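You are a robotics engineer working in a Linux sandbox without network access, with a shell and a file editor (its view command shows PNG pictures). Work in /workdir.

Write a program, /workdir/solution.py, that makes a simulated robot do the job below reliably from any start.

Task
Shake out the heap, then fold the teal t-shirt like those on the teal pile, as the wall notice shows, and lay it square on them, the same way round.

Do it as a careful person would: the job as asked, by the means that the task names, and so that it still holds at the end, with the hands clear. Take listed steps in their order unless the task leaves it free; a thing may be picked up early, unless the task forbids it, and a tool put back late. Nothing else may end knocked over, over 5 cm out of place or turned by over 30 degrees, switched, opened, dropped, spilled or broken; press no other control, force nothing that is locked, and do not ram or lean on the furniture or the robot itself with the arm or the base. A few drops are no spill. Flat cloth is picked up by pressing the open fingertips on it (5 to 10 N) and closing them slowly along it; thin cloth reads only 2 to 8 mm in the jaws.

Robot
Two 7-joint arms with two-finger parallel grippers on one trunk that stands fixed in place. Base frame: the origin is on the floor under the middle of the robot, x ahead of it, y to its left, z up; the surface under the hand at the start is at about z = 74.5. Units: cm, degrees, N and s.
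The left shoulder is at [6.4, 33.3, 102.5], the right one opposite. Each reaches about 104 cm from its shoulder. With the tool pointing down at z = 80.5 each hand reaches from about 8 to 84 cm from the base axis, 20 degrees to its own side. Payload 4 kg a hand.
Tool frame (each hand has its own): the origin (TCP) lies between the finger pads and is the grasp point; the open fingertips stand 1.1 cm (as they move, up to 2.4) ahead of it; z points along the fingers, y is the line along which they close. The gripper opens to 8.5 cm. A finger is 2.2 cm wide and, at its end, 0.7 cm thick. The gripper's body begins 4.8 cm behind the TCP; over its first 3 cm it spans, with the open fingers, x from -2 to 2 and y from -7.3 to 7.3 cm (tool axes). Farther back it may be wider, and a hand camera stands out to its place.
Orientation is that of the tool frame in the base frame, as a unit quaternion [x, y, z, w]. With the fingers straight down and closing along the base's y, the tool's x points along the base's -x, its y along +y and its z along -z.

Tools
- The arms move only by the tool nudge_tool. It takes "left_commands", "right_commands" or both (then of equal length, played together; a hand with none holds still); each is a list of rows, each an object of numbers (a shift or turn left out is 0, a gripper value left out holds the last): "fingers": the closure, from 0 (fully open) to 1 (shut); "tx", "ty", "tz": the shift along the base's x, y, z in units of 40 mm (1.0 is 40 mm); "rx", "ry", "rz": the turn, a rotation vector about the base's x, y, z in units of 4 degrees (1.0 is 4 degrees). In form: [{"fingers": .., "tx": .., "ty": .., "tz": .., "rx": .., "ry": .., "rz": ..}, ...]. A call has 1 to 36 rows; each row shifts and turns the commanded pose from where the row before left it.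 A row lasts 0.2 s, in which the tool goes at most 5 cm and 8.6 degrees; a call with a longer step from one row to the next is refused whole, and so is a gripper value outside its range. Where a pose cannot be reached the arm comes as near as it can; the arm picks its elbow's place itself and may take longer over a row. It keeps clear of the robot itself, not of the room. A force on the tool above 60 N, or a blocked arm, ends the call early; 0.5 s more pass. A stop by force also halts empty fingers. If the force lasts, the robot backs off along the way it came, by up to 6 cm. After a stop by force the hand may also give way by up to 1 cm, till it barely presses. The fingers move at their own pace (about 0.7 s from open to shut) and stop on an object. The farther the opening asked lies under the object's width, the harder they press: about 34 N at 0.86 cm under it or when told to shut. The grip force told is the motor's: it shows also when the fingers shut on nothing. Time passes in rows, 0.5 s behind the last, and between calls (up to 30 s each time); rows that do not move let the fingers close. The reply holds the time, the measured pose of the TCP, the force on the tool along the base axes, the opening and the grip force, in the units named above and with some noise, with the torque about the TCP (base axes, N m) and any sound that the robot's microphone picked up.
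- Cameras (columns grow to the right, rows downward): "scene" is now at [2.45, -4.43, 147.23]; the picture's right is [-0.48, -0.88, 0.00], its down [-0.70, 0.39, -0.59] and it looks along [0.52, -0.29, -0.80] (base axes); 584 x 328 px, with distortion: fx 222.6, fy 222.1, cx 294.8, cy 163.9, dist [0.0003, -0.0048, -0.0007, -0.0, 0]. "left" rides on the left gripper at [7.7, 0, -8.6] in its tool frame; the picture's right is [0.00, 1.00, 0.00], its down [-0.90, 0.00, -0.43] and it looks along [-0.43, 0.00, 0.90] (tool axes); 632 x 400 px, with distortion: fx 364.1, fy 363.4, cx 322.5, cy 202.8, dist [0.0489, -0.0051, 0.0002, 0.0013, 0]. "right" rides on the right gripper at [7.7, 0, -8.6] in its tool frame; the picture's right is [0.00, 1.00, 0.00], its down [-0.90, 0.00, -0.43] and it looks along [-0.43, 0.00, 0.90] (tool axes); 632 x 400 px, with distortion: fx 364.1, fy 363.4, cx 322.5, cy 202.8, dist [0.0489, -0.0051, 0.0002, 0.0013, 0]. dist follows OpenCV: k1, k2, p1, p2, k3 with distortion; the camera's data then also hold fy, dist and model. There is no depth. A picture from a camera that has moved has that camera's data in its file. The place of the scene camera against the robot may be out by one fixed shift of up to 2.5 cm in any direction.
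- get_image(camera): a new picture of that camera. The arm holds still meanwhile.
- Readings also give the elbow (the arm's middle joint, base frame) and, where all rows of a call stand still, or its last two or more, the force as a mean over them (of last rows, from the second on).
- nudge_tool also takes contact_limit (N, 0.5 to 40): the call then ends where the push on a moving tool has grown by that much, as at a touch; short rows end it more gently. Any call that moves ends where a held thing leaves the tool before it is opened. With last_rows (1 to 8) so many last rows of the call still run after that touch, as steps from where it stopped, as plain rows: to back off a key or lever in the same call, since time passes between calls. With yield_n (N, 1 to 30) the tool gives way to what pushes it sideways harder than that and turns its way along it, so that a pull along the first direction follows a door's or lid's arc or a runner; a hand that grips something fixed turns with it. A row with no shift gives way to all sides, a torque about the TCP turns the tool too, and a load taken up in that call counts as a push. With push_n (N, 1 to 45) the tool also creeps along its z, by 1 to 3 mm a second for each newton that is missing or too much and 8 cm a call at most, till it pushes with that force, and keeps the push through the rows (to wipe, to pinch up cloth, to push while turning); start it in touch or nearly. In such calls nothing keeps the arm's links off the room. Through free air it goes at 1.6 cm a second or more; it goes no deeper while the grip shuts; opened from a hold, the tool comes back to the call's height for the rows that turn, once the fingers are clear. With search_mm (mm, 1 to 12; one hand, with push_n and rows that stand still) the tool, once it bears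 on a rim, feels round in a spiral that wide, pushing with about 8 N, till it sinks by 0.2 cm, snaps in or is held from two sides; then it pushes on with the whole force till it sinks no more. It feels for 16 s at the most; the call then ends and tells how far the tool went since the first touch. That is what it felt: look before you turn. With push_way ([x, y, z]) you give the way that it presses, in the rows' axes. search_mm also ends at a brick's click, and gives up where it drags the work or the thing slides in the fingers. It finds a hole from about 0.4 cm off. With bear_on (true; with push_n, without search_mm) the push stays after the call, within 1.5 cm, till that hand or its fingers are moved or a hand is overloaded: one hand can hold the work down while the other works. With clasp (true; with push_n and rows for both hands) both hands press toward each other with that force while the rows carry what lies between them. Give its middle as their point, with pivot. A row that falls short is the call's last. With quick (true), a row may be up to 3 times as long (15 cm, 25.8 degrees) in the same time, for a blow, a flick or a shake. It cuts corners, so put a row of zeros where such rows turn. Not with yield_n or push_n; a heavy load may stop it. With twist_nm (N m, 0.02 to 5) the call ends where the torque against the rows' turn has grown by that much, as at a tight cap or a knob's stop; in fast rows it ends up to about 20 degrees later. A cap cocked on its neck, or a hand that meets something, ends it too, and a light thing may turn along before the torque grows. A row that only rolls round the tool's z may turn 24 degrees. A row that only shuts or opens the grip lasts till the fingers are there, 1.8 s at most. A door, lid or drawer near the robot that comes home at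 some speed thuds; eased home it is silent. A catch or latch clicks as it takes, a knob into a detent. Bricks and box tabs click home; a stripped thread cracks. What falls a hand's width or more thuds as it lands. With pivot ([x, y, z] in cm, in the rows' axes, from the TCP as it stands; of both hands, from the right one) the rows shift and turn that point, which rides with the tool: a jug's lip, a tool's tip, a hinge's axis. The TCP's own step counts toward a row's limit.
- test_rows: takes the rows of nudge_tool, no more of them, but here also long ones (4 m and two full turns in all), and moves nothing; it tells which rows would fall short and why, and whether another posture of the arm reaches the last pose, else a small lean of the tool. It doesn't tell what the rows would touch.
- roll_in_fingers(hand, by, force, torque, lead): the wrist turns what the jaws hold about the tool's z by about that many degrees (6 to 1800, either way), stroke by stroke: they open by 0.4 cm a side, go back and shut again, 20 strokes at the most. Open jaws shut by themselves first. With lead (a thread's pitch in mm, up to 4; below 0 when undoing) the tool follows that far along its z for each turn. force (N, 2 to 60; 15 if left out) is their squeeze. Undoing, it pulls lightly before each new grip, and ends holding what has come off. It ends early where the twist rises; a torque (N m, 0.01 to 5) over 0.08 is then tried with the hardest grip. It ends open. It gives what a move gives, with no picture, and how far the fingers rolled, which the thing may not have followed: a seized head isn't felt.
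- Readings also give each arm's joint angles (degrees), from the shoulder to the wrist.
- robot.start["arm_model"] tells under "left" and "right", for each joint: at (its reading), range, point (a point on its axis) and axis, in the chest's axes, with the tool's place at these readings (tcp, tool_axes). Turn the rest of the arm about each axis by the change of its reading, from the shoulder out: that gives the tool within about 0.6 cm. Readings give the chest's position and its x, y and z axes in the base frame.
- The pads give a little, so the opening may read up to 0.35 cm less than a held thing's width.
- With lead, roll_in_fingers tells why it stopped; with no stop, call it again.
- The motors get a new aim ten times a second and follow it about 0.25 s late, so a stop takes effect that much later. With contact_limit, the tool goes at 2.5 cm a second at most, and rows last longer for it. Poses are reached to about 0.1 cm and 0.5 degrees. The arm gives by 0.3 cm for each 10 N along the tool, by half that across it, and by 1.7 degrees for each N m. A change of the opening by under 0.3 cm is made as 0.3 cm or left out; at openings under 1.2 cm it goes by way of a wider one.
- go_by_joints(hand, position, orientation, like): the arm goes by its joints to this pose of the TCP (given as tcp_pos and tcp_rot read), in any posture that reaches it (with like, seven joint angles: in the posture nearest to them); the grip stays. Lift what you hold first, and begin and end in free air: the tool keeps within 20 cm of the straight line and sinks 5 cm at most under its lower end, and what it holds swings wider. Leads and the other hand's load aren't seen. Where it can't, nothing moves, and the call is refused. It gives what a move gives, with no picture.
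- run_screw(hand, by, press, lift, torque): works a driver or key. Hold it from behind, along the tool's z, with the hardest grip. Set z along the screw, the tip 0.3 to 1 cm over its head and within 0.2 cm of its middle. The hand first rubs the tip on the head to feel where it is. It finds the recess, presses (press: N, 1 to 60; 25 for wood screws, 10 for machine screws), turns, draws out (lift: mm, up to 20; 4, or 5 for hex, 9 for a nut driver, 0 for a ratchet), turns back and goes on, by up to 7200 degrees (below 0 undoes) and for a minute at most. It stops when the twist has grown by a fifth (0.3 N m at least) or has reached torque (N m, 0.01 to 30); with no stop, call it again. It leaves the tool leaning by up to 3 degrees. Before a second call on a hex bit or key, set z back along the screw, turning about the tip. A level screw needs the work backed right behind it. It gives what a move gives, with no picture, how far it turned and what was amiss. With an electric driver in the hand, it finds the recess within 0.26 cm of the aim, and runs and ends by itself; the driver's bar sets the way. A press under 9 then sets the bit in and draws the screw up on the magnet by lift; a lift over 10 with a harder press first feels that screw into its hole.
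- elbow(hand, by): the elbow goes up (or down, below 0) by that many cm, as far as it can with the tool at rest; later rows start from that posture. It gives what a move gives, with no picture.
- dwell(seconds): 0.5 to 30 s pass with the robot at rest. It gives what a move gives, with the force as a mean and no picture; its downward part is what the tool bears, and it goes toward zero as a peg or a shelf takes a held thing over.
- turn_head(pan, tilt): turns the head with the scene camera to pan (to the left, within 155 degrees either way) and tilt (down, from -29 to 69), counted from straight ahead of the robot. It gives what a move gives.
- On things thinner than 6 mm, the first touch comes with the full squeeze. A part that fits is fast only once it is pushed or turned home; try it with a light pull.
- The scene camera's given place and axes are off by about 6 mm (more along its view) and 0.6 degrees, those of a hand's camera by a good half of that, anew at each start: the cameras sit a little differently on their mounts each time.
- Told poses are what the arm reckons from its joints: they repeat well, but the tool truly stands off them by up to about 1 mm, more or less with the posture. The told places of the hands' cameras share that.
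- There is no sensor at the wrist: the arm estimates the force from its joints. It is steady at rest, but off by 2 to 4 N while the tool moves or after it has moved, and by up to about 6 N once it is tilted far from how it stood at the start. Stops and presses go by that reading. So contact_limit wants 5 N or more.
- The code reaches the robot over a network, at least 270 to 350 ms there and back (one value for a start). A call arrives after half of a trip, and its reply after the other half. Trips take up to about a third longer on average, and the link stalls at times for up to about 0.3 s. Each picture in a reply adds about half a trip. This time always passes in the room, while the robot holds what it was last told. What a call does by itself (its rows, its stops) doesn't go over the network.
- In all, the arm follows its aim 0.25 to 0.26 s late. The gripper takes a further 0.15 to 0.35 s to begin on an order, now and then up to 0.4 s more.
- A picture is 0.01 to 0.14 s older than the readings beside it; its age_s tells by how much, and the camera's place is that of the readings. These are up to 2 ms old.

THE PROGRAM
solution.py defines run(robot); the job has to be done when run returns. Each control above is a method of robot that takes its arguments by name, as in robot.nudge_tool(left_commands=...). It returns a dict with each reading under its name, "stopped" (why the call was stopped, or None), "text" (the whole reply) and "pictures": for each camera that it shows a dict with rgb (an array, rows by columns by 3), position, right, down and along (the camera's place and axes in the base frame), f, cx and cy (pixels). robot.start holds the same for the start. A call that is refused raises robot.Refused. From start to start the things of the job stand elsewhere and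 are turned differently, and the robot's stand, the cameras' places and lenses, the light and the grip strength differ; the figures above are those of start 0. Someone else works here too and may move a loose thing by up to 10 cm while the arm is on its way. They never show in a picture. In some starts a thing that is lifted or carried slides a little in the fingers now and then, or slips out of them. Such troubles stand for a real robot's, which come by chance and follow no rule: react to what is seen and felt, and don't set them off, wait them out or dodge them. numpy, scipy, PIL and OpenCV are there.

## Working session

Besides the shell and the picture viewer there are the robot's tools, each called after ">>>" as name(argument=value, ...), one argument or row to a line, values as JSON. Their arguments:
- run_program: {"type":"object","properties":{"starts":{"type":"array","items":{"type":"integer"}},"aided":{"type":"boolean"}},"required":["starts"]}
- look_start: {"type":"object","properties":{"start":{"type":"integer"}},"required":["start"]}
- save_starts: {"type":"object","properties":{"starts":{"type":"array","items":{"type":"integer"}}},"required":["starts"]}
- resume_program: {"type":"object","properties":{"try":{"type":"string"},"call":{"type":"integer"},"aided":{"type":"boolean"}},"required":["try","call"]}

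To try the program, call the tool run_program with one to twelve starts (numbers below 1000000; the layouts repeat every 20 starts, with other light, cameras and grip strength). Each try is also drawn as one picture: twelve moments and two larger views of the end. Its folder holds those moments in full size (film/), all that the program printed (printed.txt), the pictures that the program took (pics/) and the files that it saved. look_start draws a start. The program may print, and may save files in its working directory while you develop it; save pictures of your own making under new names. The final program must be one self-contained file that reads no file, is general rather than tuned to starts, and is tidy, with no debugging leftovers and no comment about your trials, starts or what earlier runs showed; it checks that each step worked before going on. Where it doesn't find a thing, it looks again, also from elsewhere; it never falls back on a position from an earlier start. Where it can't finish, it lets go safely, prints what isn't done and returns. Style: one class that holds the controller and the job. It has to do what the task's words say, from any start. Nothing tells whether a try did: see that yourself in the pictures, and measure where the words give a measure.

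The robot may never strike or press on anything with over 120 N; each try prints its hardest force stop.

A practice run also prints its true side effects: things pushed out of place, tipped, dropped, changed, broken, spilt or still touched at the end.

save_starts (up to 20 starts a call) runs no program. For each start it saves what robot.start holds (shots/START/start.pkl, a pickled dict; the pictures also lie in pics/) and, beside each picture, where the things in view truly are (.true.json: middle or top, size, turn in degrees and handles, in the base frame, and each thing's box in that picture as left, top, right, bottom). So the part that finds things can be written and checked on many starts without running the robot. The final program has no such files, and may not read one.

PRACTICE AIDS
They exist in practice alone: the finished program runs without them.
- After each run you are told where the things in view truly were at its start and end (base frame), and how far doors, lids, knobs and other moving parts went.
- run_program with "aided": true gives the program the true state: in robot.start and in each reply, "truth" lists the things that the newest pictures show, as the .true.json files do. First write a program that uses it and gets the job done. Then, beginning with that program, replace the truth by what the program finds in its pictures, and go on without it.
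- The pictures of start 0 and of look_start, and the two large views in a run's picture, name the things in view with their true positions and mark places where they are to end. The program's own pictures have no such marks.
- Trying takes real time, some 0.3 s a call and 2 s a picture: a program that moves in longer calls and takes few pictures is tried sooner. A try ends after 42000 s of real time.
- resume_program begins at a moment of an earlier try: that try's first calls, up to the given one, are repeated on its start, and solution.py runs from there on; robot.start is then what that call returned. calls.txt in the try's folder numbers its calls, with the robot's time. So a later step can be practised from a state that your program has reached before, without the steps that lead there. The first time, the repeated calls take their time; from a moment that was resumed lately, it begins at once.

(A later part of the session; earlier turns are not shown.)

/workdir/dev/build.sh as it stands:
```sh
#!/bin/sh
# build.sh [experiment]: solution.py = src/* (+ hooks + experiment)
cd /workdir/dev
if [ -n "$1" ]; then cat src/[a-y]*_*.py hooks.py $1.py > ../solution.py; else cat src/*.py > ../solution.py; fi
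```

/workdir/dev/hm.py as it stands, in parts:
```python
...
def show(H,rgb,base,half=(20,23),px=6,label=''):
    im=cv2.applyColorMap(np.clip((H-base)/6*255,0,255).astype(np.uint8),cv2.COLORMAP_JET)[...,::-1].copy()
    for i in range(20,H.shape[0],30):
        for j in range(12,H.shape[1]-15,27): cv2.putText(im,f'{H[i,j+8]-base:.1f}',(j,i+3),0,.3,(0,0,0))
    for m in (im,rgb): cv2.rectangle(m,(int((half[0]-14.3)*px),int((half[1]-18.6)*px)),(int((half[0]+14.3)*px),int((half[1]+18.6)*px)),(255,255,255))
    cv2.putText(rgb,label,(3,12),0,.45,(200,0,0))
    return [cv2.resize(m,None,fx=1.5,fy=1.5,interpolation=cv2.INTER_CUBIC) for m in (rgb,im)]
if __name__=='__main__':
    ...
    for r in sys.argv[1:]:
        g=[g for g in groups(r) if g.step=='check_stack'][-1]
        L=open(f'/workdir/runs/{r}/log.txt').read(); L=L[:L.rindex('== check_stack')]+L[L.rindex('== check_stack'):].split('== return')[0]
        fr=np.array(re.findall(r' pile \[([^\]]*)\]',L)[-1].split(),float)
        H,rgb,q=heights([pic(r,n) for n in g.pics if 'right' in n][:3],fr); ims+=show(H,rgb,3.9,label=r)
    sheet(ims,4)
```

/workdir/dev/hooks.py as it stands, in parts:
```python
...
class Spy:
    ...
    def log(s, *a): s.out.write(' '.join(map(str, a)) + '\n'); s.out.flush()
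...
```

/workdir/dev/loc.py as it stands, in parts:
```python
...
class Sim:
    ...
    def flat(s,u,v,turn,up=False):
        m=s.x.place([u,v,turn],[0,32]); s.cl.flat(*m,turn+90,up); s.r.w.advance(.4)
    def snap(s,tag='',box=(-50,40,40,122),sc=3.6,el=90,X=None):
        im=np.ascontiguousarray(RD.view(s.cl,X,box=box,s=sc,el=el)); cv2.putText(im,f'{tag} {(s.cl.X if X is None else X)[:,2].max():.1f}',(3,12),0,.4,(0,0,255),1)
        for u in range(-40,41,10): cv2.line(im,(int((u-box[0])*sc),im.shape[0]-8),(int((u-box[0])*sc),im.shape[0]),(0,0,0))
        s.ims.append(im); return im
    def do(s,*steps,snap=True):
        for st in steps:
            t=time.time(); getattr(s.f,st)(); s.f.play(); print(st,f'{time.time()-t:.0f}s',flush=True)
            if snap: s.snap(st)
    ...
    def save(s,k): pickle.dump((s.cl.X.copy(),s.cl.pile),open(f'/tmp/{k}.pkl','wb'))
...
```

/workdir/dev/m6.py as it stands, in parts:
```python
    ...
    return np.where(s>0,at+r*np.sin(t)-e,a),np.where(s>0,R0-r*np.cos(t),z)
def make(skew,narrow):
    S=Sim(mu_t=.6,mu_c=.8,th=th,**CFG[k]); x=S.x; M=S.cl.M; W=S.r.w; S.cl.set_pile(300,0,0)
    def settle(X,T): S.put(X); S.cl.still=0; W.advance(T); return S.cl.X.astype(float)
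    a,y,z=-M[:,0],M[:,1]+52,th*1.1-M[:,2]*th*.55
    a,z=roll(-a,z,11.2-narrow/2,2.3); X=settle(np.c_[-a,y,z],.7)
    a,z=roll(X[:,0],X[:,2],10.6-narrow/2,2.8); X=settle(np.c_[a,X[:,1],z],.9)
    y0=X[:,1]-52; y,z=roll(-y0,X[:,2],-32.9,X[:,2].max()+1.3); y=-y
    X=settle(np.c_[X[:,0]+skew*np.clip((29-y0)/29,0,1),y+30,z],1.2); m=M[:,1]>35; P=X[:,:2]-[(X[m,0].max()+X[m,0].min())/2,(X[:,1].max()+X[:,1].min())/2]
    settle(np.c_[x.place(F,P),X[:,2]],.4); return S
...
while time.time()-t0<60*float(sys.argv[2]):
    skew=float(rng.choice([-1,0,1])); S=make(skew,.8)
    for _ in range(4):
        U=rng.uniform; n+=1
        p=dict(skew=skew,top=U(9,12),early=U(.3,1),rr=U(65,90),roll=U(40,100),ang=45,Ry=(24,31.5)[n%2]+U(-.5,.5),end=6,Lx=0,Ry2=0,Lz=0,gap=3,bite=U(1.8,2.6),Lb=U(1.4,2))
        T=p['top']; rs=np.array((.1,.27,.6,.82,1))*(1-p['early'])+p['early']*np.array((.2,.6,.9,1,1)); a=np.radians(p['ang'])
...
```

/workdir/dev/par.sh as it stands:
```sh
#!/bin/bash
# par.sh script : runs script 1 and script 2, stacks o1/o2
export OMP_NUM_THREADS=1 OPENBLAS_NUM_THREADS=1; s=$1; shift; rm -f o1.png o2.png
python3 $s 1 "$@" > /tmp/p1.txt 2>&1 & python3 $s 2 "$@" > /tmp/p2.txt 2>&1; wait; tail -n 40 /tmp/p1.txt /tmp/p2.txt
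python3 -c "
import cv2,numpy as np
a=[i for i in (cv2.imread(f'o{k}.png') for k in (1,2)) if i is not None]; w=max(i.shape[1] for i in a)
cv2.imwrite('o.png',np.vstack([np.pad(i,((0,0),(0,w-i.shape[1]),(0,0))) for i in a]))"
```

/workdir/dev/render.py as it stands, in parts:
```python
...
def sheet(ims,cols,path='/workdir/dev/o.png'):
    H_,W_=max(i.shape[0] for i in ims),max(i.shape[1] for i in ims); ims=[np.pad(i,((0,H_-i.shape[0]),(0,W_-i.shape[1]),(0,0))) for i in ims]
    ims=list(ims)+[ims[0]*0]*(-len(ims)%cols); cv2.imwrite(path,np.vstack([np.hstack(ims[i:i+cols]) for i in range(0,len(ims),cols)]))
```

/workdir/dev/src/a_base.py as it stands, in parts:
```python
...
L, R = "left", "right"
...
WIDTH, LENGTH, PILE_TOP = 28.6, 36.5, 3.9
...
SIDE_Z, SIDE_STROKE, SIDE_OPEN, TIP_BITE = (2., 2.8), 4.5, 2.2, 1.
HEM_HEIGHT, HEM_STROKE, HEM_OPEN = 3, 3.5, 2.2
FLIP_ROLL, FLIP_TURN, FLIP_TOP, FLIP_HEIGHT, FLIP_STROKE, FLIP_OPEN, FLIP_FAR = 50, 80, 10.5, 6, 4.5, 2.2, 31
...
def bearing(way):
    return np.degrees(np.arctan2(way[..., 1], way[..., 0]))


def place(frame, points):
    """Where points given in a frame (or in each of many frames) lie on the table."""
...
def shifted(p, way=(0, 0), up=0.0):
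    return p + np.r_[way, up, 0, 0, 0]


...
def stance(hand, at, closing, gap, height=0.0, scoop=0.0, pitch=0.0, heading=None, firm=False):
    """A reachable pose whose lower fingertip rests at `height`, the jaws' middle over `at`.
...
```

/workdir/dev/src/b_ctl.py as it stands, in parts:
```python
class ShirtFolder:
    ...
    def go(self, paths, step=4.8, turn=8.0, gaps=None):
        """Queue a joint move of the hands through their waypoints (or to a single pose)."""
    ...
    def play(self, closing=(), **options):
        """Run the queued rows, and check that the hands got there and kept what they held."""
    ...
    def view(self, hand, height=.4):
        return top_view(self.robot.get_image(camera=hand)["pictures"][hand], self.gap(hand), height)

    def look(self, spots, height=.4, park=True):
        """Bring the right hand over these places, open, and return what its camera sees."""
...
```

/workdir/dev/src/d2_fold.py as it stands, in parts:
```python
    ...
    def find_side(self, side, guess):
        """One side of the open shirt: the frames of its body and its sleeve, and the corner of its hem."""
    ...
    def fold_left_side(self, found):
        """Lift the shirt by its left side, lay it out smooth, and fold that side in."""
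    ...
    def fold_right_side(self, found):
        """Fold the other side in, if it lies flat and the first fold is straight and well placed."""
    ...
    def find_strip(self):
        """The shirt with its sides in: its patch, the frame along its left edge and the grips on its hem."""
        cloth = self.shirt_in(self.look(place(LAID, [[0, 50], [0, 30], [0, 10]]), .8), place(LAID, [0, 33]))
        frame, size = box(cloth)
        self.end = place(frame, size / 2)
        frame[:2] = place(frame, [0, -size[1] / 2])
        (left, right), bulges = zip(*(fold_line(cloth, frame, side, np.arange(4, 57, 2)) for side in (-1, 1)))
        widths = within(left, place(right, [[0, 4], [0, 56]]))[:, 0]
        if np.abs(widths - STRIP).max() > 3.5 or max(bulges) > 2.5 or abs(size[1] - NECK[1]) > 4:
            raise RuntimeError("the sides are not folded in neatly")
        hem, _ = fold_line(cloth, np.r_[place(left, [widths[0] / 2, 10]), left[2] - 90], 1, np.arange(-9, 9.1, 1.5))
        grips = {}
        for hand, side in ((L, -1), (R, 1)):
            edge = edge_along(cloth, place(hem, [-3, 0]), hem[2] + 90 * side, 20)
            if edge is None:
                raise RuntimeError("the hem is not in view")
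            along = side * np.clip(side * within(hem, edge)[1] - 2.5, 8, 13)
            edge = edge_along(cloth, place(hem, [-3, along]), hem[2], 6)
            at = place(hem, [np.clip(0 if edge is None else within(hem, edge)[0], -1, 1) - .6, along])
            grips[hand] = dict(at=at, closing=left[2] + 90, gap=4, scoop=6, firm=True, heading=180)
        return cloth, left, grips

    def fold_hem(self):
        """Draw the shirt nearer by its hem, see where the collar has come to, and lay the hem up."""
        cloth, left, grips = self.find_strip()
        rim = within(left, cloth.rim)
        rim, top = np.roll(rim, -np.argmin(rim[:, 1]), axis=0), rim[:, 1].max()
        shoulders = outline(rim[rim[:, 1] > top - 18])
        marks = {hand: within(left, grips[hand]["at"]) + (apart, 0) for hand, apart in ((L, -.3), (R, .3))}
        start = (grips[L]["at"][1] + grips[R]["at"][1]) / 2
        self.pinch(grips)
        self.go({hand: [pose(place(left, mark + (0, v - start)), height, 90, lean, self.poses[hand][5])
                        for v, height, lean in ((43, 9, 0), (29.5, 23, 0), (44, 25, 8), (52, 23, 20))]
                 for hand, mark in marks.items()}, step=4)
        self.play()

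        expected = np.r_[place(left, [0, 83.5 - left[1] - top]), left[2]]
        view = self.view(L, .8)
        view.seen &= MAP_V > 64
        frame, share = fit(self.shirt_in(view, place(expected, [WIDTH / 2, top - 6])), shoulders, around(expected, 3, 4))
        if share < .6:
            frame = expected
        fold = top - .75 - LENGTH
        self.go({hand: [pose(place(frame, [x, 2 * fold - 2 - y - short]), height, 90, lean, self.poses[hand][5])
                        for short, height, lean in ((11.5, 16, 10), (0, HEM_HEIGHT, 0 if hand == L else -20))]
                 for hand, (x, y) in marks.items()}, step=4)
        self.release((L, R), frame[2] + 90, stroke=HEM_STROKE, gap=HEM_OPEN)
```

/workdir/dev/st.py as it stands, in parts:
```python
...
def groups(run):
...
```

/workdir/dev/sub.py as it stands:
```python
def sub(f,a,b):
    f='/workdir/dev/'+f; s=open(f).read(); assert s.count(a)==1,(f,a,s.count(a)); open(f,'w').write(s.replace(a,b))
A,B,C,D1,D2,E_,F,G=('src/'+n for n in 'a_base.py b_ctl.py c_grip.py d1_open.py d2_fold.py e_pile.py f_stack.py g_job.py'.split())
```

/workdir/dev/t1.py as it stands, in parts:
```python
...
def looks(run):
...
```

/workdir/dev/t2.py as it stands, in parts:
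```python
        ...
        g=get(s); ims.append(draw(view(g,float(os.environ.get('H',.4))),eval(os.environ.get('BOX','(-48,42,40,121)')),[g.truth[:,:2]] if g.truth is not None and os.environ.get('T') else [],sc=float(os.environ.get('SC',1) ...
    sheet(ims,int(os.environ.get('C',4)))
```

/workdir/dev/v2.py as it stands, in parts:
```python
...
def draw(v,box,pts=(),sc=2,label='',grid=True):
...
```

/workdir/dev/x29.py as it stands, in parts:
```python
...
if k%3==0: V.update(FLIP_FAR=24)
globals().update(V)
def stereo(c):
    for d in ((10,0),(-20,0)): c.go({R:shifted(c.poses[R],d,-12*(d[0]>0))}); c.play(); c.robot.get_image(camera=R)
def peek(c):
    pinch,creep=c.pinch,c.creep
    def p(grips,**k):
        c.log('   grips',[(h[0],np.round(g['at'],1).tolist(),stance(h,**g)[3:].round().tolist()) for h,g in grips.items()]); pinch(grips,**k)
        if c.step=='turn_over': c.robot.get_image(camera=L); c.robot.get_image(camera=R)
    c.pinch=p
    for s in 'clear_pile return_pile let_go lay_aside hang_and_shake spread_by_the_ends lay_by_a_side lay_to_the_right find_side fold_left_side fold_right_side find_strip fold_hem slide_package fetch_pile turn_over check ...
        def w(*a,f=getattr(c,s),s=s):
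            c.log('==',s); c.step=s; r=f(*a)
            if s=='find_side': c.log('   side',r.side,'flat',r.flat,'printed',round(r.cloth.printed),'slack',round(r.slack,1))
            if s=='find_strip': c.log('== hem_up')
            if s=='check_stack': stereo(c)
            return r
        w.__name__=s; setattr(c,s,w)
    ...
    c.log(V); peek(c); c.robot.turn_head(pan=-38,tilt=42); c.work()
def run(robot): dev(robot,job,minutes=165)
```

```bash
cd /workdir/dev; cat > y0.py <<'EOF'
from loc import *
k=int(sys.argv[1]); ims=[]
for Lb in {1:(1.4,),2:(1.8,)}[k]:
    S=Sim(Lb=Lb); x=S.x; f=S.f; S.flat(-1,52,-4,up=False)
    for name in ('fit','box','fold_line'):
        def wrap(fn=getattr(x,name),name=name):
            def w(*a,**kw):
                r=fn(*a,**kw); print('  ',name,r[0],np.round(r[1],2)); return r
            return w
        setattr(x,name,wrap())
    try:
        fd=f.find_side(-1,x.OPENED); f.fold_left_side(fd); f.play(); S.snap('left',el=60)
        fd=f.find_side(1,x.LAID); print(fd.flat,fd.slack,f.fold_right_side(fd)); f.play(); S.snap('right',el=60)
        S.do('fold_hem'); S.save(f'yy{k}')
    except RuntimeError as e: print('ERR',e); S.snap('err')
    ims+=S.ims
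RD.sheet(ims,3,f'o{k}.png')
EOF
time ./par.sh y0.py
```

```text
==> /tmp/p1.txt <==
   fit [-0.9 52.  -4.2] 1.0
   fit [-1.  51.8 -4.1] 0.95
   fit [-1.6 51.8 -4.5] 0.95
   fit [-14.8  54.1  -2.7] 1.0
   fit [-12.6  52.2   0.2] 0.93
   fit [-11.9  52.1   0.5] 0.94
   fold_line [-27.3  54.7  -1.5] 0.29
True 0.6595872057265715 True
   box [-12.6  85.2  -1.5] [24.9 64.1]
   fold_line [-25.5  53.5  -0.8] 0.3
   fold_line [-1.  52.9 -1.7] 0.19
   fold_line [-13.2  53.3 -93.3] 0.18
   fit [-27.4  17.9  -2.6] 0.93
fold_hem 31s

==> /tmp/p2.txt <==
   fit [-0.9 52.  -4.2] 1.0
   fit [-1.  51.8 -4.1] 0.95
   fit [-1.6 51.8 -4.5] 0.95
   fit [-14.9  54.1  -2.8] 1.0
   fit [-12.7  52.2   0.2] 0.93
   fit [-12.   52.2   0.2] 0.94
   fold_line [-27.5  54.7  -1.9] 0.21
True 0.6094565411856898 True
   box [-12.5  85.3  -1.5] [25.1 64.2]
   fold_line [-25.6  53.5  -0.8] 0.23
   fold_line [-1.  52.8 -2. ] 0.18
   fold_line [-13.3  53.1 -92. ] 0.12
   fit [-27.1  18.1  -2. ] 0.93
fold_hem 33s
real	1m33.600s
user	2m49.247s
sys	0m0.788s
```

View /workdir/dev/o.png

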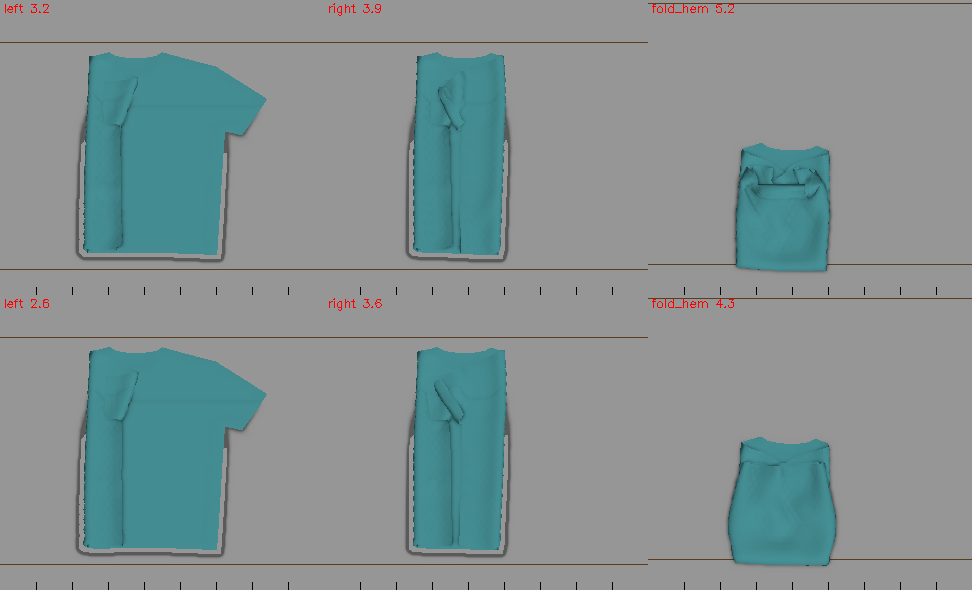

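```bash
cd /workdir/dev; cat > e6.py <<'EOF'
from sub import *
sub(A,'HEM_HEIGHT, HEM_STROKE, HEM_OPEN = 3, 3.5, 2.2','HEM_HEIGHT, HEM_STROKE, HEM_OPEN, HEM_BITE, HEM_APART = 3, 3.5, 2.2, .6, .3')
sub(D2,'-1, 1) - .6, along])','-1, 1) - HEM_BITE, along])')
sub(D2,'((L, -.3), (R, .3))','((L, -HEM_APART), (R, HEM_APART))')
sub('x29.py',"globals().update(V)","if k%2==1: V.update(HEM_BITE=.1,HEM_APART=.6)\nglobals().update(V)")
sub('x29.py',"def peek(c):","""def comb(c):
    c.log('== comb'); F=c.pile
    for a,b in (((0,-4),(17,-15)),((0,6),(18,6))):
        w=F[2]+bearing(np.subtract(b,a)); P=[stance(R,place(F,q),w+90,6,PILE_TOP+1.6,pitch=-10,heading=w,firm=True) for q in (a,b)]
        c.go({R:[shifted(P[0],up=8),shifted(P[0],up=3)]},gaps={R:6}); c.go({R:P[0]},step=1.5); c.play(); c.go({R:P[1]},step=3); c.go({R:shifted(P[1],up=7)})
    c.log('== combed'); c.look(F[:2],PILE_TOP+1); stereo(c)
def peek(c):""")
sub('x29.py',"if s=='check_stack': stereo(c)","if s=='check_stack': stereo(c); comb(c)")
sub('x29.py',"minutes=165","minutes=160")
EOF
PYTHONPATH=. python3 e6.py; ./build.sh x29; for s in 40 41 47; do DRY=1 python3 dry2.py $s 2>&1 | grep -v "pic right\|pic left" | cut -c1-170 | grep "!\|step\|Error\|comb\|Not done\|attempt(" ; echo; done; rm -rf src_029; cp -r src src_029
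```

```text
#14[36.0|1] hang_and_shake<attempt(17) R[-36.  68.  80.] F[0 0 0] g0.40 q3,15,-24,44,37,48,-25
#15[39.3|1] hang_and_shake<attempt(12) R[-36.   68.   80.1] F[0 0 0] g0.40 q0,15,-30,43,40,48,-26
   ! clear (38.7, 1.9, 2.3, 0) j6 [30. 48.] dq 26
#16[45.2|2] hang_and_shake<attempt(25) L[-31.  52.  30.] F[0 0 0] g8.50 q41,34,-1,64,-2,53,4 R[31. 64. 11.] F[0 0 0] g0.40 q-48,23,21,113,-11,45,20
#53[148.9|7] fold_hem<attempt(13) L[-28.2  52.1  23. ] F[0 0 0] g0.40 q53,43,19,56,-16,63,-80 R[-4.3 51.9 23. ] F[0 0 0] g0.40 q-4,0,-20,120,22,52,16
#57[161.1|8] slide_package<attempt(13) L[-26.   52.1   0.9] F[0 0 0] g2.00 q44,57,-5,68,7,37,-5 R[-24.1  71.6   0.9] F[0 0 0] g2.00 q10,51,5,84,17,36,-66
   ! clear (18.1, 2.2, 1.8, 0) j6 [ 7. 67.] dq 19
#84[226.4|11] attempt(4) R[19.  69.3 39. ] F[0 0 0] g8.50 q-56,-3,-9,93,-4,68,3
#86[228.7|11] attempt(5) R[-1.  69.3 39. ] F[0 0 0] g8.50 q-37,6,-28,85,15,71,-38
== comb
#88[233.6|11] attempt(18) R[ 9.3 71.6  5.2] F[0 0 0] g6.00 q-45,34,-8,109,-9,33,-110
#89[238.3|11] attempt(19) R[ 7.  81.   5.2] F[0 0 0] g6.00 q-48,47,-17,81,3,53,-88
== combed
#90[243.0|11] look<attempt(19) R[ 9.  69.3 51. ] F[0 0 0] g8.50 q-64,4,-40,65,8,91,-19
#93[248.5|11] attempt(4) R[19.  69.3 39. ] F[0 0 0] g8.50 q-56,-3,-8,93,-4,68,3
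#95[250.8|11] attempt(5) R[-1.  69.3 39. ] F[0 0 0] g8.50 q-37,6,-28,85,15,71,-38

#14[36.0|1] hang_and_shake<attempt(17) R[-36.  68.  80.] F[0 0 0] g0.40 q3,15,-24,44,37,48,-25
#15[39.3|1] hang_and_shake<attempt(12) R[-36.   68.   80.1] F[0 0 0] g0.40 q0,15,-30,43,40,48,-26
   ! clear (38.7, 1.9, 2.3, 0) j6 [30. 48.] dq 26
#16[45.2|2] hang_and_shake<attempt(25) L[-31.  52.  30.] F[0 0 0] g8.50 q40,34,-3,64,0,53,3 R[31. 64. 11.] F[0 0 0] g0.40 q-48,23,20,113,-11,45,20
#53[148.9|7] fold_hem<attempt(13) L[-28.5  52.1  23. ] F[0 0 0] g0.40 q52,43,19,56,-16,63,-79 R[-4.  51.9 23. ] F[0 0 0] g0.40 q-5,-1,-20,120,22,52,16
#57[161.1|8] slide_package<attempt(13) L[-26.   52.1   0.9] F[0 0 0] g2.00 q44,57,-5,68,7,37,-5 R[-24.1  71.6   0.9] F[0 0 0] g2.00 q10,51,5,84,18,36,-66
   ! clear (18.7, 1.8, 0.0, 20) j6 [ 5. 63.] dq 22
#84[226.4|11] attempt(4) R[19.  69.3 39. ] F[0 0 0] g8.50 q-56,-3,-9,93,-4,68,3
#86[228.7|11] attempt(5) R[-1.  69.3 39. ] F[0 0 0] g8.50 q-37,6,-28,85,15,71,-38
== comb
#88[233.6|11] attempt(18) R[ 9.3 71.6  5.2] F[0 0 0] g6.00 q-45,34,-8,109,-9,33,-110
#89[238.3|12] attempt(19) R[ 7.  81.   5.2] F[0 0 0] g6.00 q-48,47,-17,81,3,53,-88
== combed
#90[243.0|12] look<attempt(19) R[ 9.  69.3 51. ] F[0 0 0] g8.50 q-64,4,-40,65,8,91,-19
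#93[248.5|12] attempt(4) R[19.  69.3 39. ] F[0 0 0] g8.50 q-56,-3,-8,93,-4,68,3
#95[250.8|12] attempt(5) R[-1.  69.3 39. ] F[0 0 0] g8.50 q-37,6,-28,85,15,71,-38

#14[36.0|1] hang_and_shake<attempt(17) R[-36.  68.  80.] F[0 0 0] g0.40 q3,15,-24,44,37,48,-25
#15[39.3|1] hang_and_shake<attempt(12) R[-36.  68.  80.] F[0 0 0] g0.40 q0,15,-30,43,40,48,-26
   ! clear (38.7, 1.9, 2.3, 0) j6 [30. 48.] dq 26
#16[45.2|2] hang_and_shake<attempt(25) L[-31.  52.  30.] F[0 0 0] g8.50 q40,34,-2,64,0,53,4 R[31. 64. 11.] F[0 0 0] g0.40 q-48,23,20,113,-11,45,20
#53[148.9|8] fold_hem<attempt(13) L[-28.5  52.1  23. ] F[0 0 0] g0.40 q52,43,19,56,-16,63,-79 R[-4.  51.9 23. ] F[0 0 0] g0.40 q-5,-1,-20,120,22,52,16
#57[161.1|10] slide_package<attempt(13) L[-26.   52.1   0.9] F[0 0 0] g2.00 q44,57,-5,68,7,37,-5 R[-24.1  71.6   0.9] F[0 0 0] g2.00 q10,51,5,84,17,36,-66
   ! clear (18.7, 1.8, 0.0, 20) j6 [ 5. 63.] dq 22
#84[226.4|12] attempt(4) R[19.  69.3 39. ] F[0 0 0] g8.50 q-56,-3,-9,93,-4,68,3
#86[228.7|12] attempt(5) R[-1.  69.3 39. ] F[0 0 0] g8.50 q-37,6,-28,84,15,71,-38
== comb
#88[233.6|13] attempt(18) R[ 9.3 71.6  5.2] F[0 0 0] g6.00 q-45,34,-8,109,-9,33,-110
#89[238.3|13] attempt(19) R[ 7.  81.   5.2] F[0 0 0] g6.00 q-48,47,-17,81,3,53,-88
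== combed
#90[243.0|13] look<attempt(19) R[ 9.  69.3 51. ] F[0 0 0] g8.50 q-64,4,-40,65,8,91,-19
#93[248.5|13] attempt(4) R[19.  69.3 39. ] F[0 0 0] g8.50 q-56,-3,-8,93,-4,68,3
#95[250.8|13] attempt(5) R[-1.  69.3 39. ] F[0 0 0] g8.50 q-37,6,-28,84,15,71,-38
```

```bash
cd /workdir/dev; python3 - <<'EOF'
s=open('m6.py').read()
s=s.replace("def make(skew,narrow):\n    S=Sim(mu_t=.6,mu_c=.8,","def make(skew,narrow,mu):\n    S=Sim(mu_t=.6,mu_c=mu,")
s=s.replace("S=make(skew,.8)","mu=float(rng.choice([1.1,1.6])); S=make(skew,.8,mu)").replace('rs2','rs3').replace('k+10','k+20')
s=s.replace("p=dict(skew=skew,top=U(9,12),early=U(.3,1),rr=U(65,90),roll=U(40,100),ang=45,","p=dict(skew=skew,mu=mu,top=U(7.5,14),early=U(0,1),rr=U(20,90),roll=U(0,100),ang=U(25,65),")
s=s.replace("end=6,Lx=0,Ry2=0,Lz=0,gap=3,","end=U(5,8),Lx=U(-2,2),Ry2=U(-1.5,1),Lz=U(-3,3),gap=U(1,5),")
open('m7.py','w').write(s)
EOF
export OMP_NUM_THREADS=1 OPENBLAS_NUM_THREADS=1; for k in 1 2; do nohup nice -n 15 python3 m7.py $k 135 > /tmp/m7_$k.txt 2>&1 & done; sleep 1; tail -3 ../solution.py
```

```text
def job(c):
    c.log(V); peek(c); c.robot.turn_head(pan=-38,tilt=42); c.work()
def run(robot): dev(robot,job,minutes=160)
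```

>>> run_program(
  starts=[40,41,42,43,44,45,46,47,48,49,50,51],
  aided=true,
)

```text
start 40: the program ran to its end; ended at 314 s after 110 calls; force stops 0; side effects: none; picture: runs/029_start40/film.png
truly, at the start (base frame, cm): teal t-shirt middle [60.8, -42.1, 78.9], its own corners (two of the hem, then the upper outer ends) [[53.6, -36.0, 74.9], [62.9, -41.5, 74.7], [46.3, -45.3, 75.7], [60.2, -33.0, 74.6]], the middle of its top edge [66.3, -52.1, 75.0], 12% lying open
truly, at the end (base frame, cm): teal t-shirt middle [-1.2, -101.4, 79.0], its own corners (two of the hem, then the upper outer ends) [[16.8, -102.5, 80.4], [-3.7, -113.1, 78.3], [-4.1, -116.2, 78.1], [9.5, -101.1, 79.6]], the middle of its top edge [2.8, -118.7, 74.8], 27% lying open

start 41: the program ran to its end; ended at 309 s after 108 calls; force stops 0; side effects: none; picture: runs/029_start41/film.png
truly, at the start (base frame, cm): teal t-shirt middle [58.8, -46.5, 78.9], its own corners (two of the hem, then the upper outer ends) [[66.0, -52.5, 74.9], [56.7, -47.0, 74.7], [73.4, -43.2, 75.7], [59.5, -55.5, 74.6]], the middle of its top edge [53.3, -36.5, 75.0], 12% lying open
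truly, at the end (base frame, cm): teal t-shirt middle [3.3, -97.7, 79.5], its own corners (two of the hem, then the upper outer ends) [[12.8, -109.0, 78.6], [9.6, -100.3, 78.9], [5.8, -103.7, 78.8], [1.0, -102.2, 80.1]], the middle of its top edge [7.0, -112.4, 78.6], 22% lying open

start 42: the program ran to its end; ended at 321 s after 123 calls; force stops 0; side effects: shop pile was pushed out of place; picture: runs/029_start42/film.png
truly, at the start (base frame, cm): teal t-shirt middle [58.8, -46.5, 78.9], its own corners (two of the hem, then the upper outer ends) [[66.0, -52.5, 74.9], [56.7, -47.0, 74.7], [73.4, -43.2, 75.7], [59.5, -55.5, 74.6]], the middle of its top edge [53.3, -36.5, 75.0], 12% lying open
truly, at the end (base frame, cm): teal t-shirt middle [-0.5, -105.0, 78.8], its own corners (two of the hem, then the upper outer ends) [[15.2, -108.1, 78.6], [4.9, -108.3, 79.2], [7.0, -110.5, 78.5], [-0.8, -108.6, 80.1]], the middle of its top edge [7.0, -116.8, 78.1], 22% lying open

start 43: the program ran to its end; ended at 317 s after 113 calls; force stops 0; side effects: none; picture: runs/029_start43/film.png
truly, at the start (base frame, cm): teal t-shirt middle [60.8, -42.1, 78.9], its own corners (two of the hem, then the upper outer ends) [[53.6, -36.0, 74.9], [62.9, -41.5, 74.7], [46.3, -45.3, 75.7], [60.2, -33.0, 74.6]], the middle of its top edge [66.3, -52.1, 75.0], 12% lying open
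truly, at the end (base frame, cm): teal t-shirt middle [2.8, -92.8, 78.8], its own corners (two of the hem, then the upper outer ends) [[21.2, -94.9, 80.3], [1.9, -104.2, 74.9], [3.8, -105.3, 76.8], [7.2, -95.9, 79.4]], the middle of its top edge [10.8, -108.0, 78.0], 26% lying open

start 44: the program ran to its end; ended at 326 s after 115 calls; force stops 0; side effects: shop pile was pushed out of place; picture: runs/029_start44/film.png
truly, at the start (base frame, cm): teal t-shirt middle [58.8, -46.5, 78.9], its own corners (two of the hem, then the upper outer ends) [[66.0, -52.5, 74.9], [56.7, -47.0, 74.7], [73.4, -43.2, 75.7], [59.5, -55.5, 74.6]], the middle of its top edge [53.3, -36.5, 75.0], 12% lying open
truly, at the end (base frame, cm): teal t-shirt middle [-0.5, -97.3, 79.2], its own corners (two of the hem, then the upper outer ends) [[7.9, -105.3, 79.2], [4.1, -100.1, 78.9], [6.9, -104.5, 78.5], [-0.3, -102.2, 79.3]], the middle of its top edge [6.9, -111.4, 78.6], 23% lying open

start 45: the program ran to its end; ended at 343 s after 131 calls; force stops 0; side effects: shop pile was pushed out of place; picture: runs/029_start45/film.png
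truly, at the start (base frame, cm): teal t-shirt middle [60.8, -42.1, 78.9], its own corners (two of the hem, then the upper outer ends) [[53.6, -36.0, 74.9], [62.9, -41.5, 74.7], [46.3, -45.3, 75.7], [60.2, -33.0, 74.6]], the middle of its top edge [66.3, -52.1, 75.0], 12% lying open
truly, at the end (base frame, cm): teal t-shirt middle [2.4, -96.6, 78.3], its own corners (two of the hem, then the upper outer ends) [[11.0, -105.1, 79.0], [6.9, -103.1, 80.0], [8.6, -102.0, 79.3], [2.5, -100.1, 81.0]], the middle of its top edge [11.0, -111.0, 77.3], 21% lying open

start 46: the program ran to its end; ended at 342 s after 132 calls; force stops 0; side effects: none; picture: runs/029_start46/film.png
truly, at the start (base frame, cm): teal t-shirt middle [60.8, -42.1, 78.9], its own corners (two of the hem, then the upper outer ends) [[53.6, -36.0, 74.9], [62.9, -41.5, 74.7], [46.3, -45.3, 75.7], [60.2, -33.0, 74.6]], the middle of its top edge [66.3, -52.1, 75.0], 12% lying open
truly, at the end (base frame, cm): teal t-shirt middle [11.2, -103.4, 78.6], its own corners (two of the hem, then the upper outer ends) [[28.4, -99.4, 80.3], [12.2, -113.9, 77.5], [15.5, -116.2, 76.0], [12.9, -113.1, 78.6]], the middle of its top edge [22.0, -118.3, 75.9], 25% lying open

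start 47: the program ran to its end; ended at 383 s after 144 calls; force stops 0; side effects: shop pile was pushed out of place; picture: runs/029_start47/film.png
truly, at the start (base frame, cm): teal t-shirt middle [58.8, -46.5, 78.9], its own corners (two of the hem, then the upper outer ends) [[66.0, -52.5, 74.9], [56.7, -47.0, 74.7], [73.4, -43.2, 75.7], [59.5, -55.5, 74.6]], the middle of its top edge [53.3, -36.5, 75.0], 12% lying open
truly, at the end (base frame, cm): teal t-shirt middle [7.2, -99.0, 79.0], its own corners (two of the hem, then the upper outer ends) [[20.7, -102.2, 78.6], [12.8, -102.7, 80.1], [15.5, -101.3, 78.5], [9.2, -102.2, 79.8]], the middle of its top edge [16.5, -111.9, 79.3], 22% lying open

start 48: the program ran to its end; ended at 291 s after 104 calls; force stops 0; side effects: shop pile was pushed out of place; picture: runs/029_start48/film.png
truly, at the start (base frame, cm): teal t-shirt middle [60.8, -42.1, 78.9], its own corners (two of the hem, then the upper outer ends) [[53.6, -36.0, 74.9], [62.9, -41.5, 74.7], [46.3, -45.3, 75.7], [60.2, -33.0, 74.6]], the middle of its top edge [66.3, -52.1, 75.0], 12% lying open
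truly, at the end (base frame, cm): teal t-shirt middle [-1.6, -103.2, 78.9], its own corners (two of the hem, then the upper outer ends) [[17.2, -105.8, 79.9], [1.1, -108.9, 79.9], [-0.3, -110.4, 77.8], [-3.6, -106.9, 80.9]], the middle of its top edge [4.7, -114.2, 76.1], 23% lying open

start 49: the program ran to its end; ended at 311 s after 109 calls; force stops 0; side effects: none; picture: runs/029_start49/film.png
truly, at the start (base frame, cm): teal t-shirt middle [60.8, -42.1, 78.9], its own corners (two of the hem, then the upper outer ends) [[53.6, -36.0, 74.9], [62.9, -41.5, 74.7], [46.3, -45.3, 75.7], [60.2, -33.0, 74.6]], the middle of its top edge [66.3, -52.1, 75.0], 12% lying open
truly, at the end (base frame, cm): teal t-shirt middle [6.7, -107.6, 78.6], its own corners (two of the hem, then the upper outer ends) [[25.9, -103.5, 79.5], [12.9, -119.7, 76.5], [8.7, -120.0, 75.4], [12.1, -113.6, 79.3]], the middle of its top edge [13.2, -122.8, 76.6], 26% lying open

start 50: the program ran to its end; ended at 254 s after 77 calls; force stops 0; side effects: none; picture: runs/029_start50/film.png
truly, at the start (base frame, cm): teal t-shirt middle [58.8, -46.5, 78.9], its own corners (two of the hem, then the upper outer ends) [[66.0, -52.5, 74.9], [56.7, -47.0, 74.7], [73.4, -43.2, 75.7], [59.5, -55.5, 74.6]], the middle of its top edge [53.3, -36.5, 75.0], 12% lying open
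truly, at the end (base frame, cm): teal t-shirt middle [67.6, -54.6, 75.1], its own corners (two of the hem, then the upper outer ends) [[29.8, -39.4, 75.7], [52.0, -25.4, 76.2], [87.7, -59.8, 76.5], [53.7, -84.2, 75.7]], the middle of its top edge [88.6, -73.5, 74.7], 74% lying open

start 51: the program ran to its end; ended at 357 s after 139 calls; force stops 0; side effects: none; picture: runs/029_start51/film.png
truly, at the start (base frame, cm): teal t-shirt middle [60.8, -42.1, 78.9], its own corners (two of the hem, then the upper outer ends) [[53.6, -36.0, 74.9], [62.9, -41.5, 74.7], [46.3, -45.3, 75.7], [60.2, -33.0, 74.6]], the middle of its top edge [66.3, -52.1, 75.0], 12% lying open
truly, at the end (base frame, cm): teal t-shirt middle [2.3, -89.2, 78.8], its own corners (two of the hem, then the upper outer ends) [[17.7, -92.7, 79.5], [8.3, -90.1, 78.9], [10.9, -92.5, 79.5], [0.5, -93.1, 80.6]], the middle of its top edge [14.4, -96.8, 78.6], 22% lying open
```

```bash
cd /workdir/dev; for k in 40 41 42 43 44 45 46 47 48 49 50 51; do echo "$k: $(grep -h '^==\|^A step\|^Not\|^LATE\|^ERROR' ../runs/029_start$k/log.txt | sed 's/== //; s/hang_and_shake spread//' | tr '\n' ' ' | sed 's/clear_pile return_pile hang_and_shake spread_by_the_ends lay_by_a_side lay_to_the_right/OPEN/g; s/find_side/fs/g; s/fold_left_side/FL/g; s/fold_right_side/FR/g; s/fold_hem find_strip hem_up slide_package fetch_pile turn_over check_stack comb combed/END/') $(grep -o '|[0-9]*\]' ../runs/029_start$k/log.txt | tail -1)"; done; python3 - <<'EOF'
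s=open('hm.py').read()
s=s.replace("g=[g for g in groups(r) if g.step=='check_stack'][-1]","ST=os.environ.get('ST','check_stack'); g=[g for g in groups(r) if g.step==ST][-1]")
s=s.replace("L=L[:L.rindex('== check_stack')]+L[L.rindex('== check_stack'):].split('== return')[0]","i=L.rindex('== '+ST); L=L[:i+3]+L[i+3:].split('== ')[0]")
s=s.replace("sheet(ims,4)","sheet(ims,int(os.environ.get('C',4)))").replace("fx=1.5,fy=1.5","fx=float(os.environ.get('SC',1.5)),fy=float(os.environ.get('SC',1.5))")
open('hm.py','w').write(s)
EOF
SC=1.1 C=6 python3 hm.py 029_start{40,41,42,43,44,45,46,47,48,49,51}
```

```text
40: OPEN fs FL fs FR END return_pile  |8710]
41: OPEN fs FL fs FR END return_pile  |8843]
42: OPEN fs FL fs FR END return_pile lay_aside let_go return_pile  |8498]
43: OPEN fs FL fs FR END return_pile  |8593]
44: OPEN fs FL fs FR END return_pile  |8840]
45: OPEN fs FL fs FR END return_pile lay_aside let_go return_pile lay_aside let_go Not done: the pile is not back in its place.  |8445]
46: OPEN fs FL fs FR END return_pile lay_aside let_go return_pile  |9468]
47: OPEN fs FL fs FR END return_pile lay_aside let_go return_pile lay_aside let_go Not done: the pile is not back in its place.  |9560]
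48: OPEN fs FL fs FR END return_pile  |8581]
49: OPEN fs FL fs FR END return_pile  |8729]
50: clear_pile return_pile hang_and_shake spread_by_the_ends lay_by_a_side lay_aside let_go let_go A step went wrong (lay by a side: no sleeve lies free beside the corner that is held). OPEN fs FL fs FR lay_to_the_right fs FL fs LATE  |9632]
51: OPEN fs FL fs FR END return_pile lay_aside let_go return_pile lay_aside let_go Not done: the pile is not back in its place.  |8839]
```

View /workdir/dev/o.png

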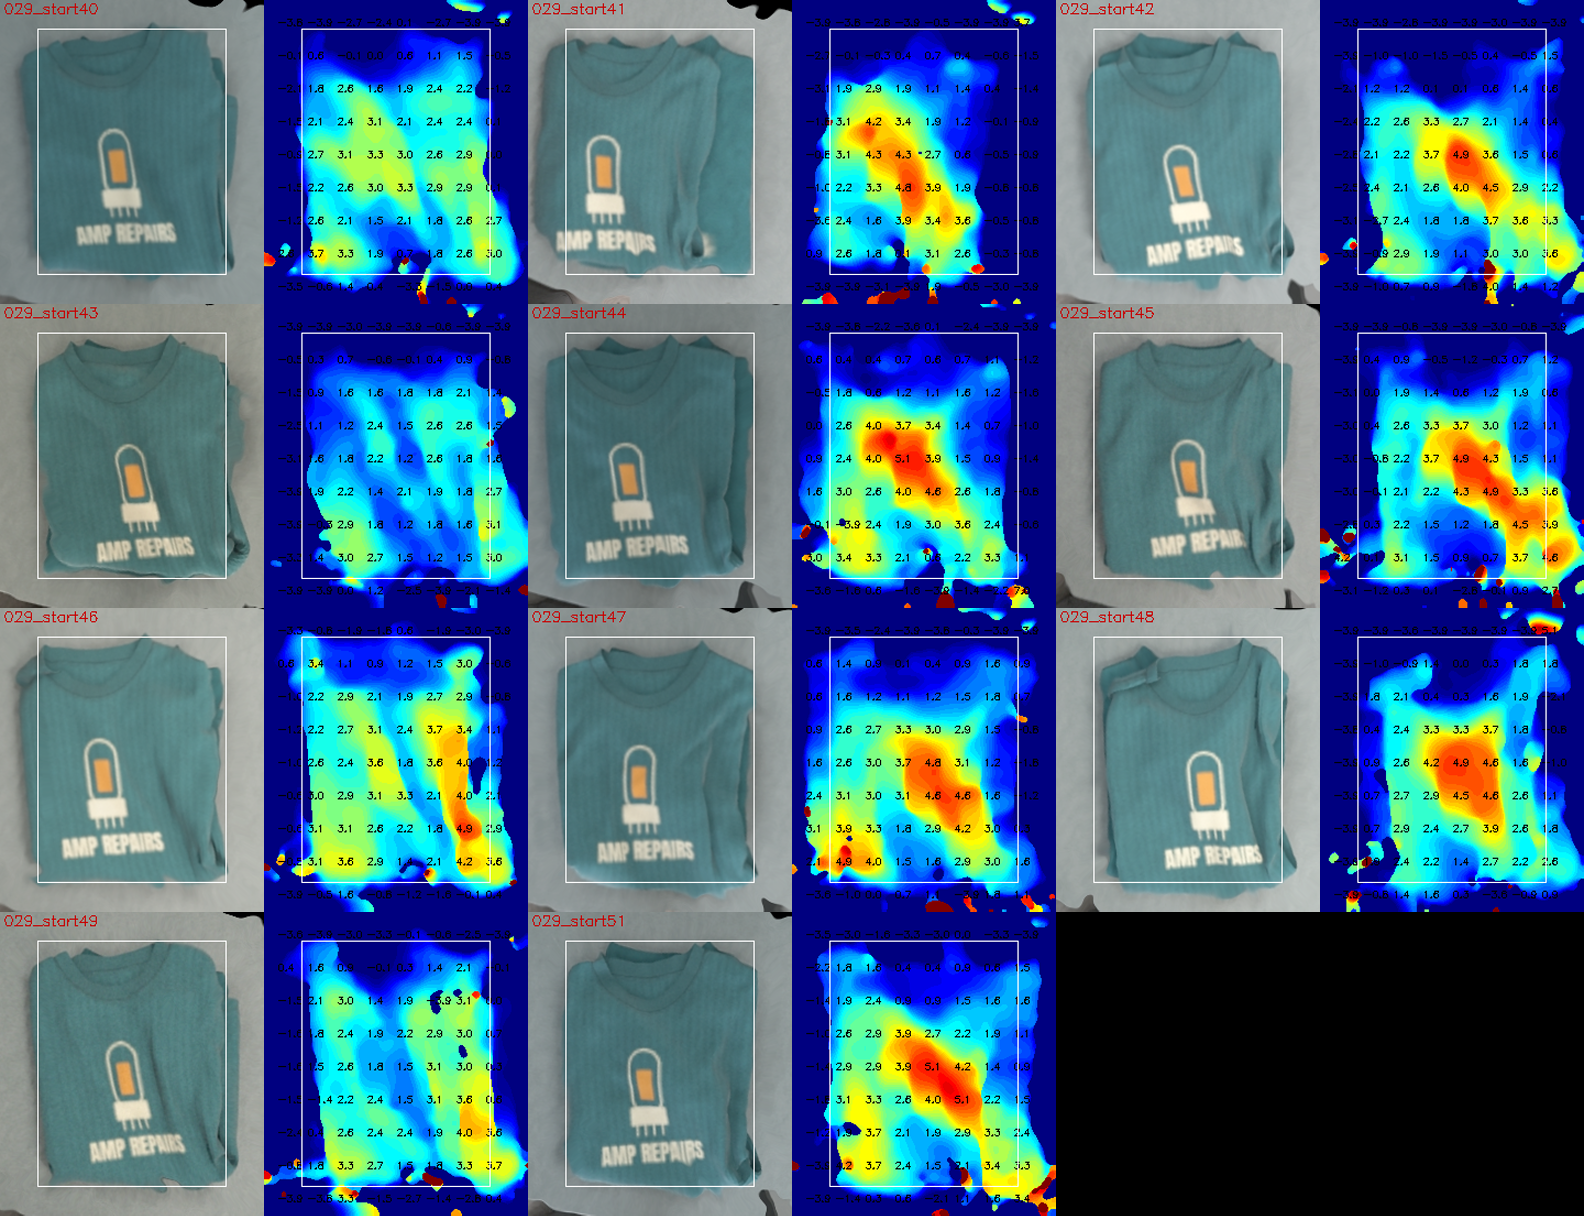

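```bash
cd /workdir/dev; BOX="(-42,-2,48,96)" SC=1.5 C=6 python3 - <<'EOF'
from t1 import *
ims=[]
for k in (40,43,46,49,41,42,44,45,47,48,51):
    r=f'029_start{k}'; g=[g for g in looks(r) if g.step=='turn_over'][0]
    ims.append(draw(view(g,1.),(-44,0,48,96),[np.array(g.grips)] if g.grips else [],sc=1.5,label=r[9:]))
sheet(ims,6); a=cv2.imread('o.png'); ims=[]
for k in (40,43,46,49,41,42,44,45,47,48,51):
    r=f'029_start{k}'; g=[g for g in looks(r) if g.step=='find_strip'][0]
    ims.append(draw(view(g,1.),(-38,6,46,121),[],sc=1.5,label=r[9:]))
sheet(ims,6); b=cv2.imread('o.png'); cv2.imwrite('o.png',np.vstack([b,a]))
EOF
```

```text
(no output)
```

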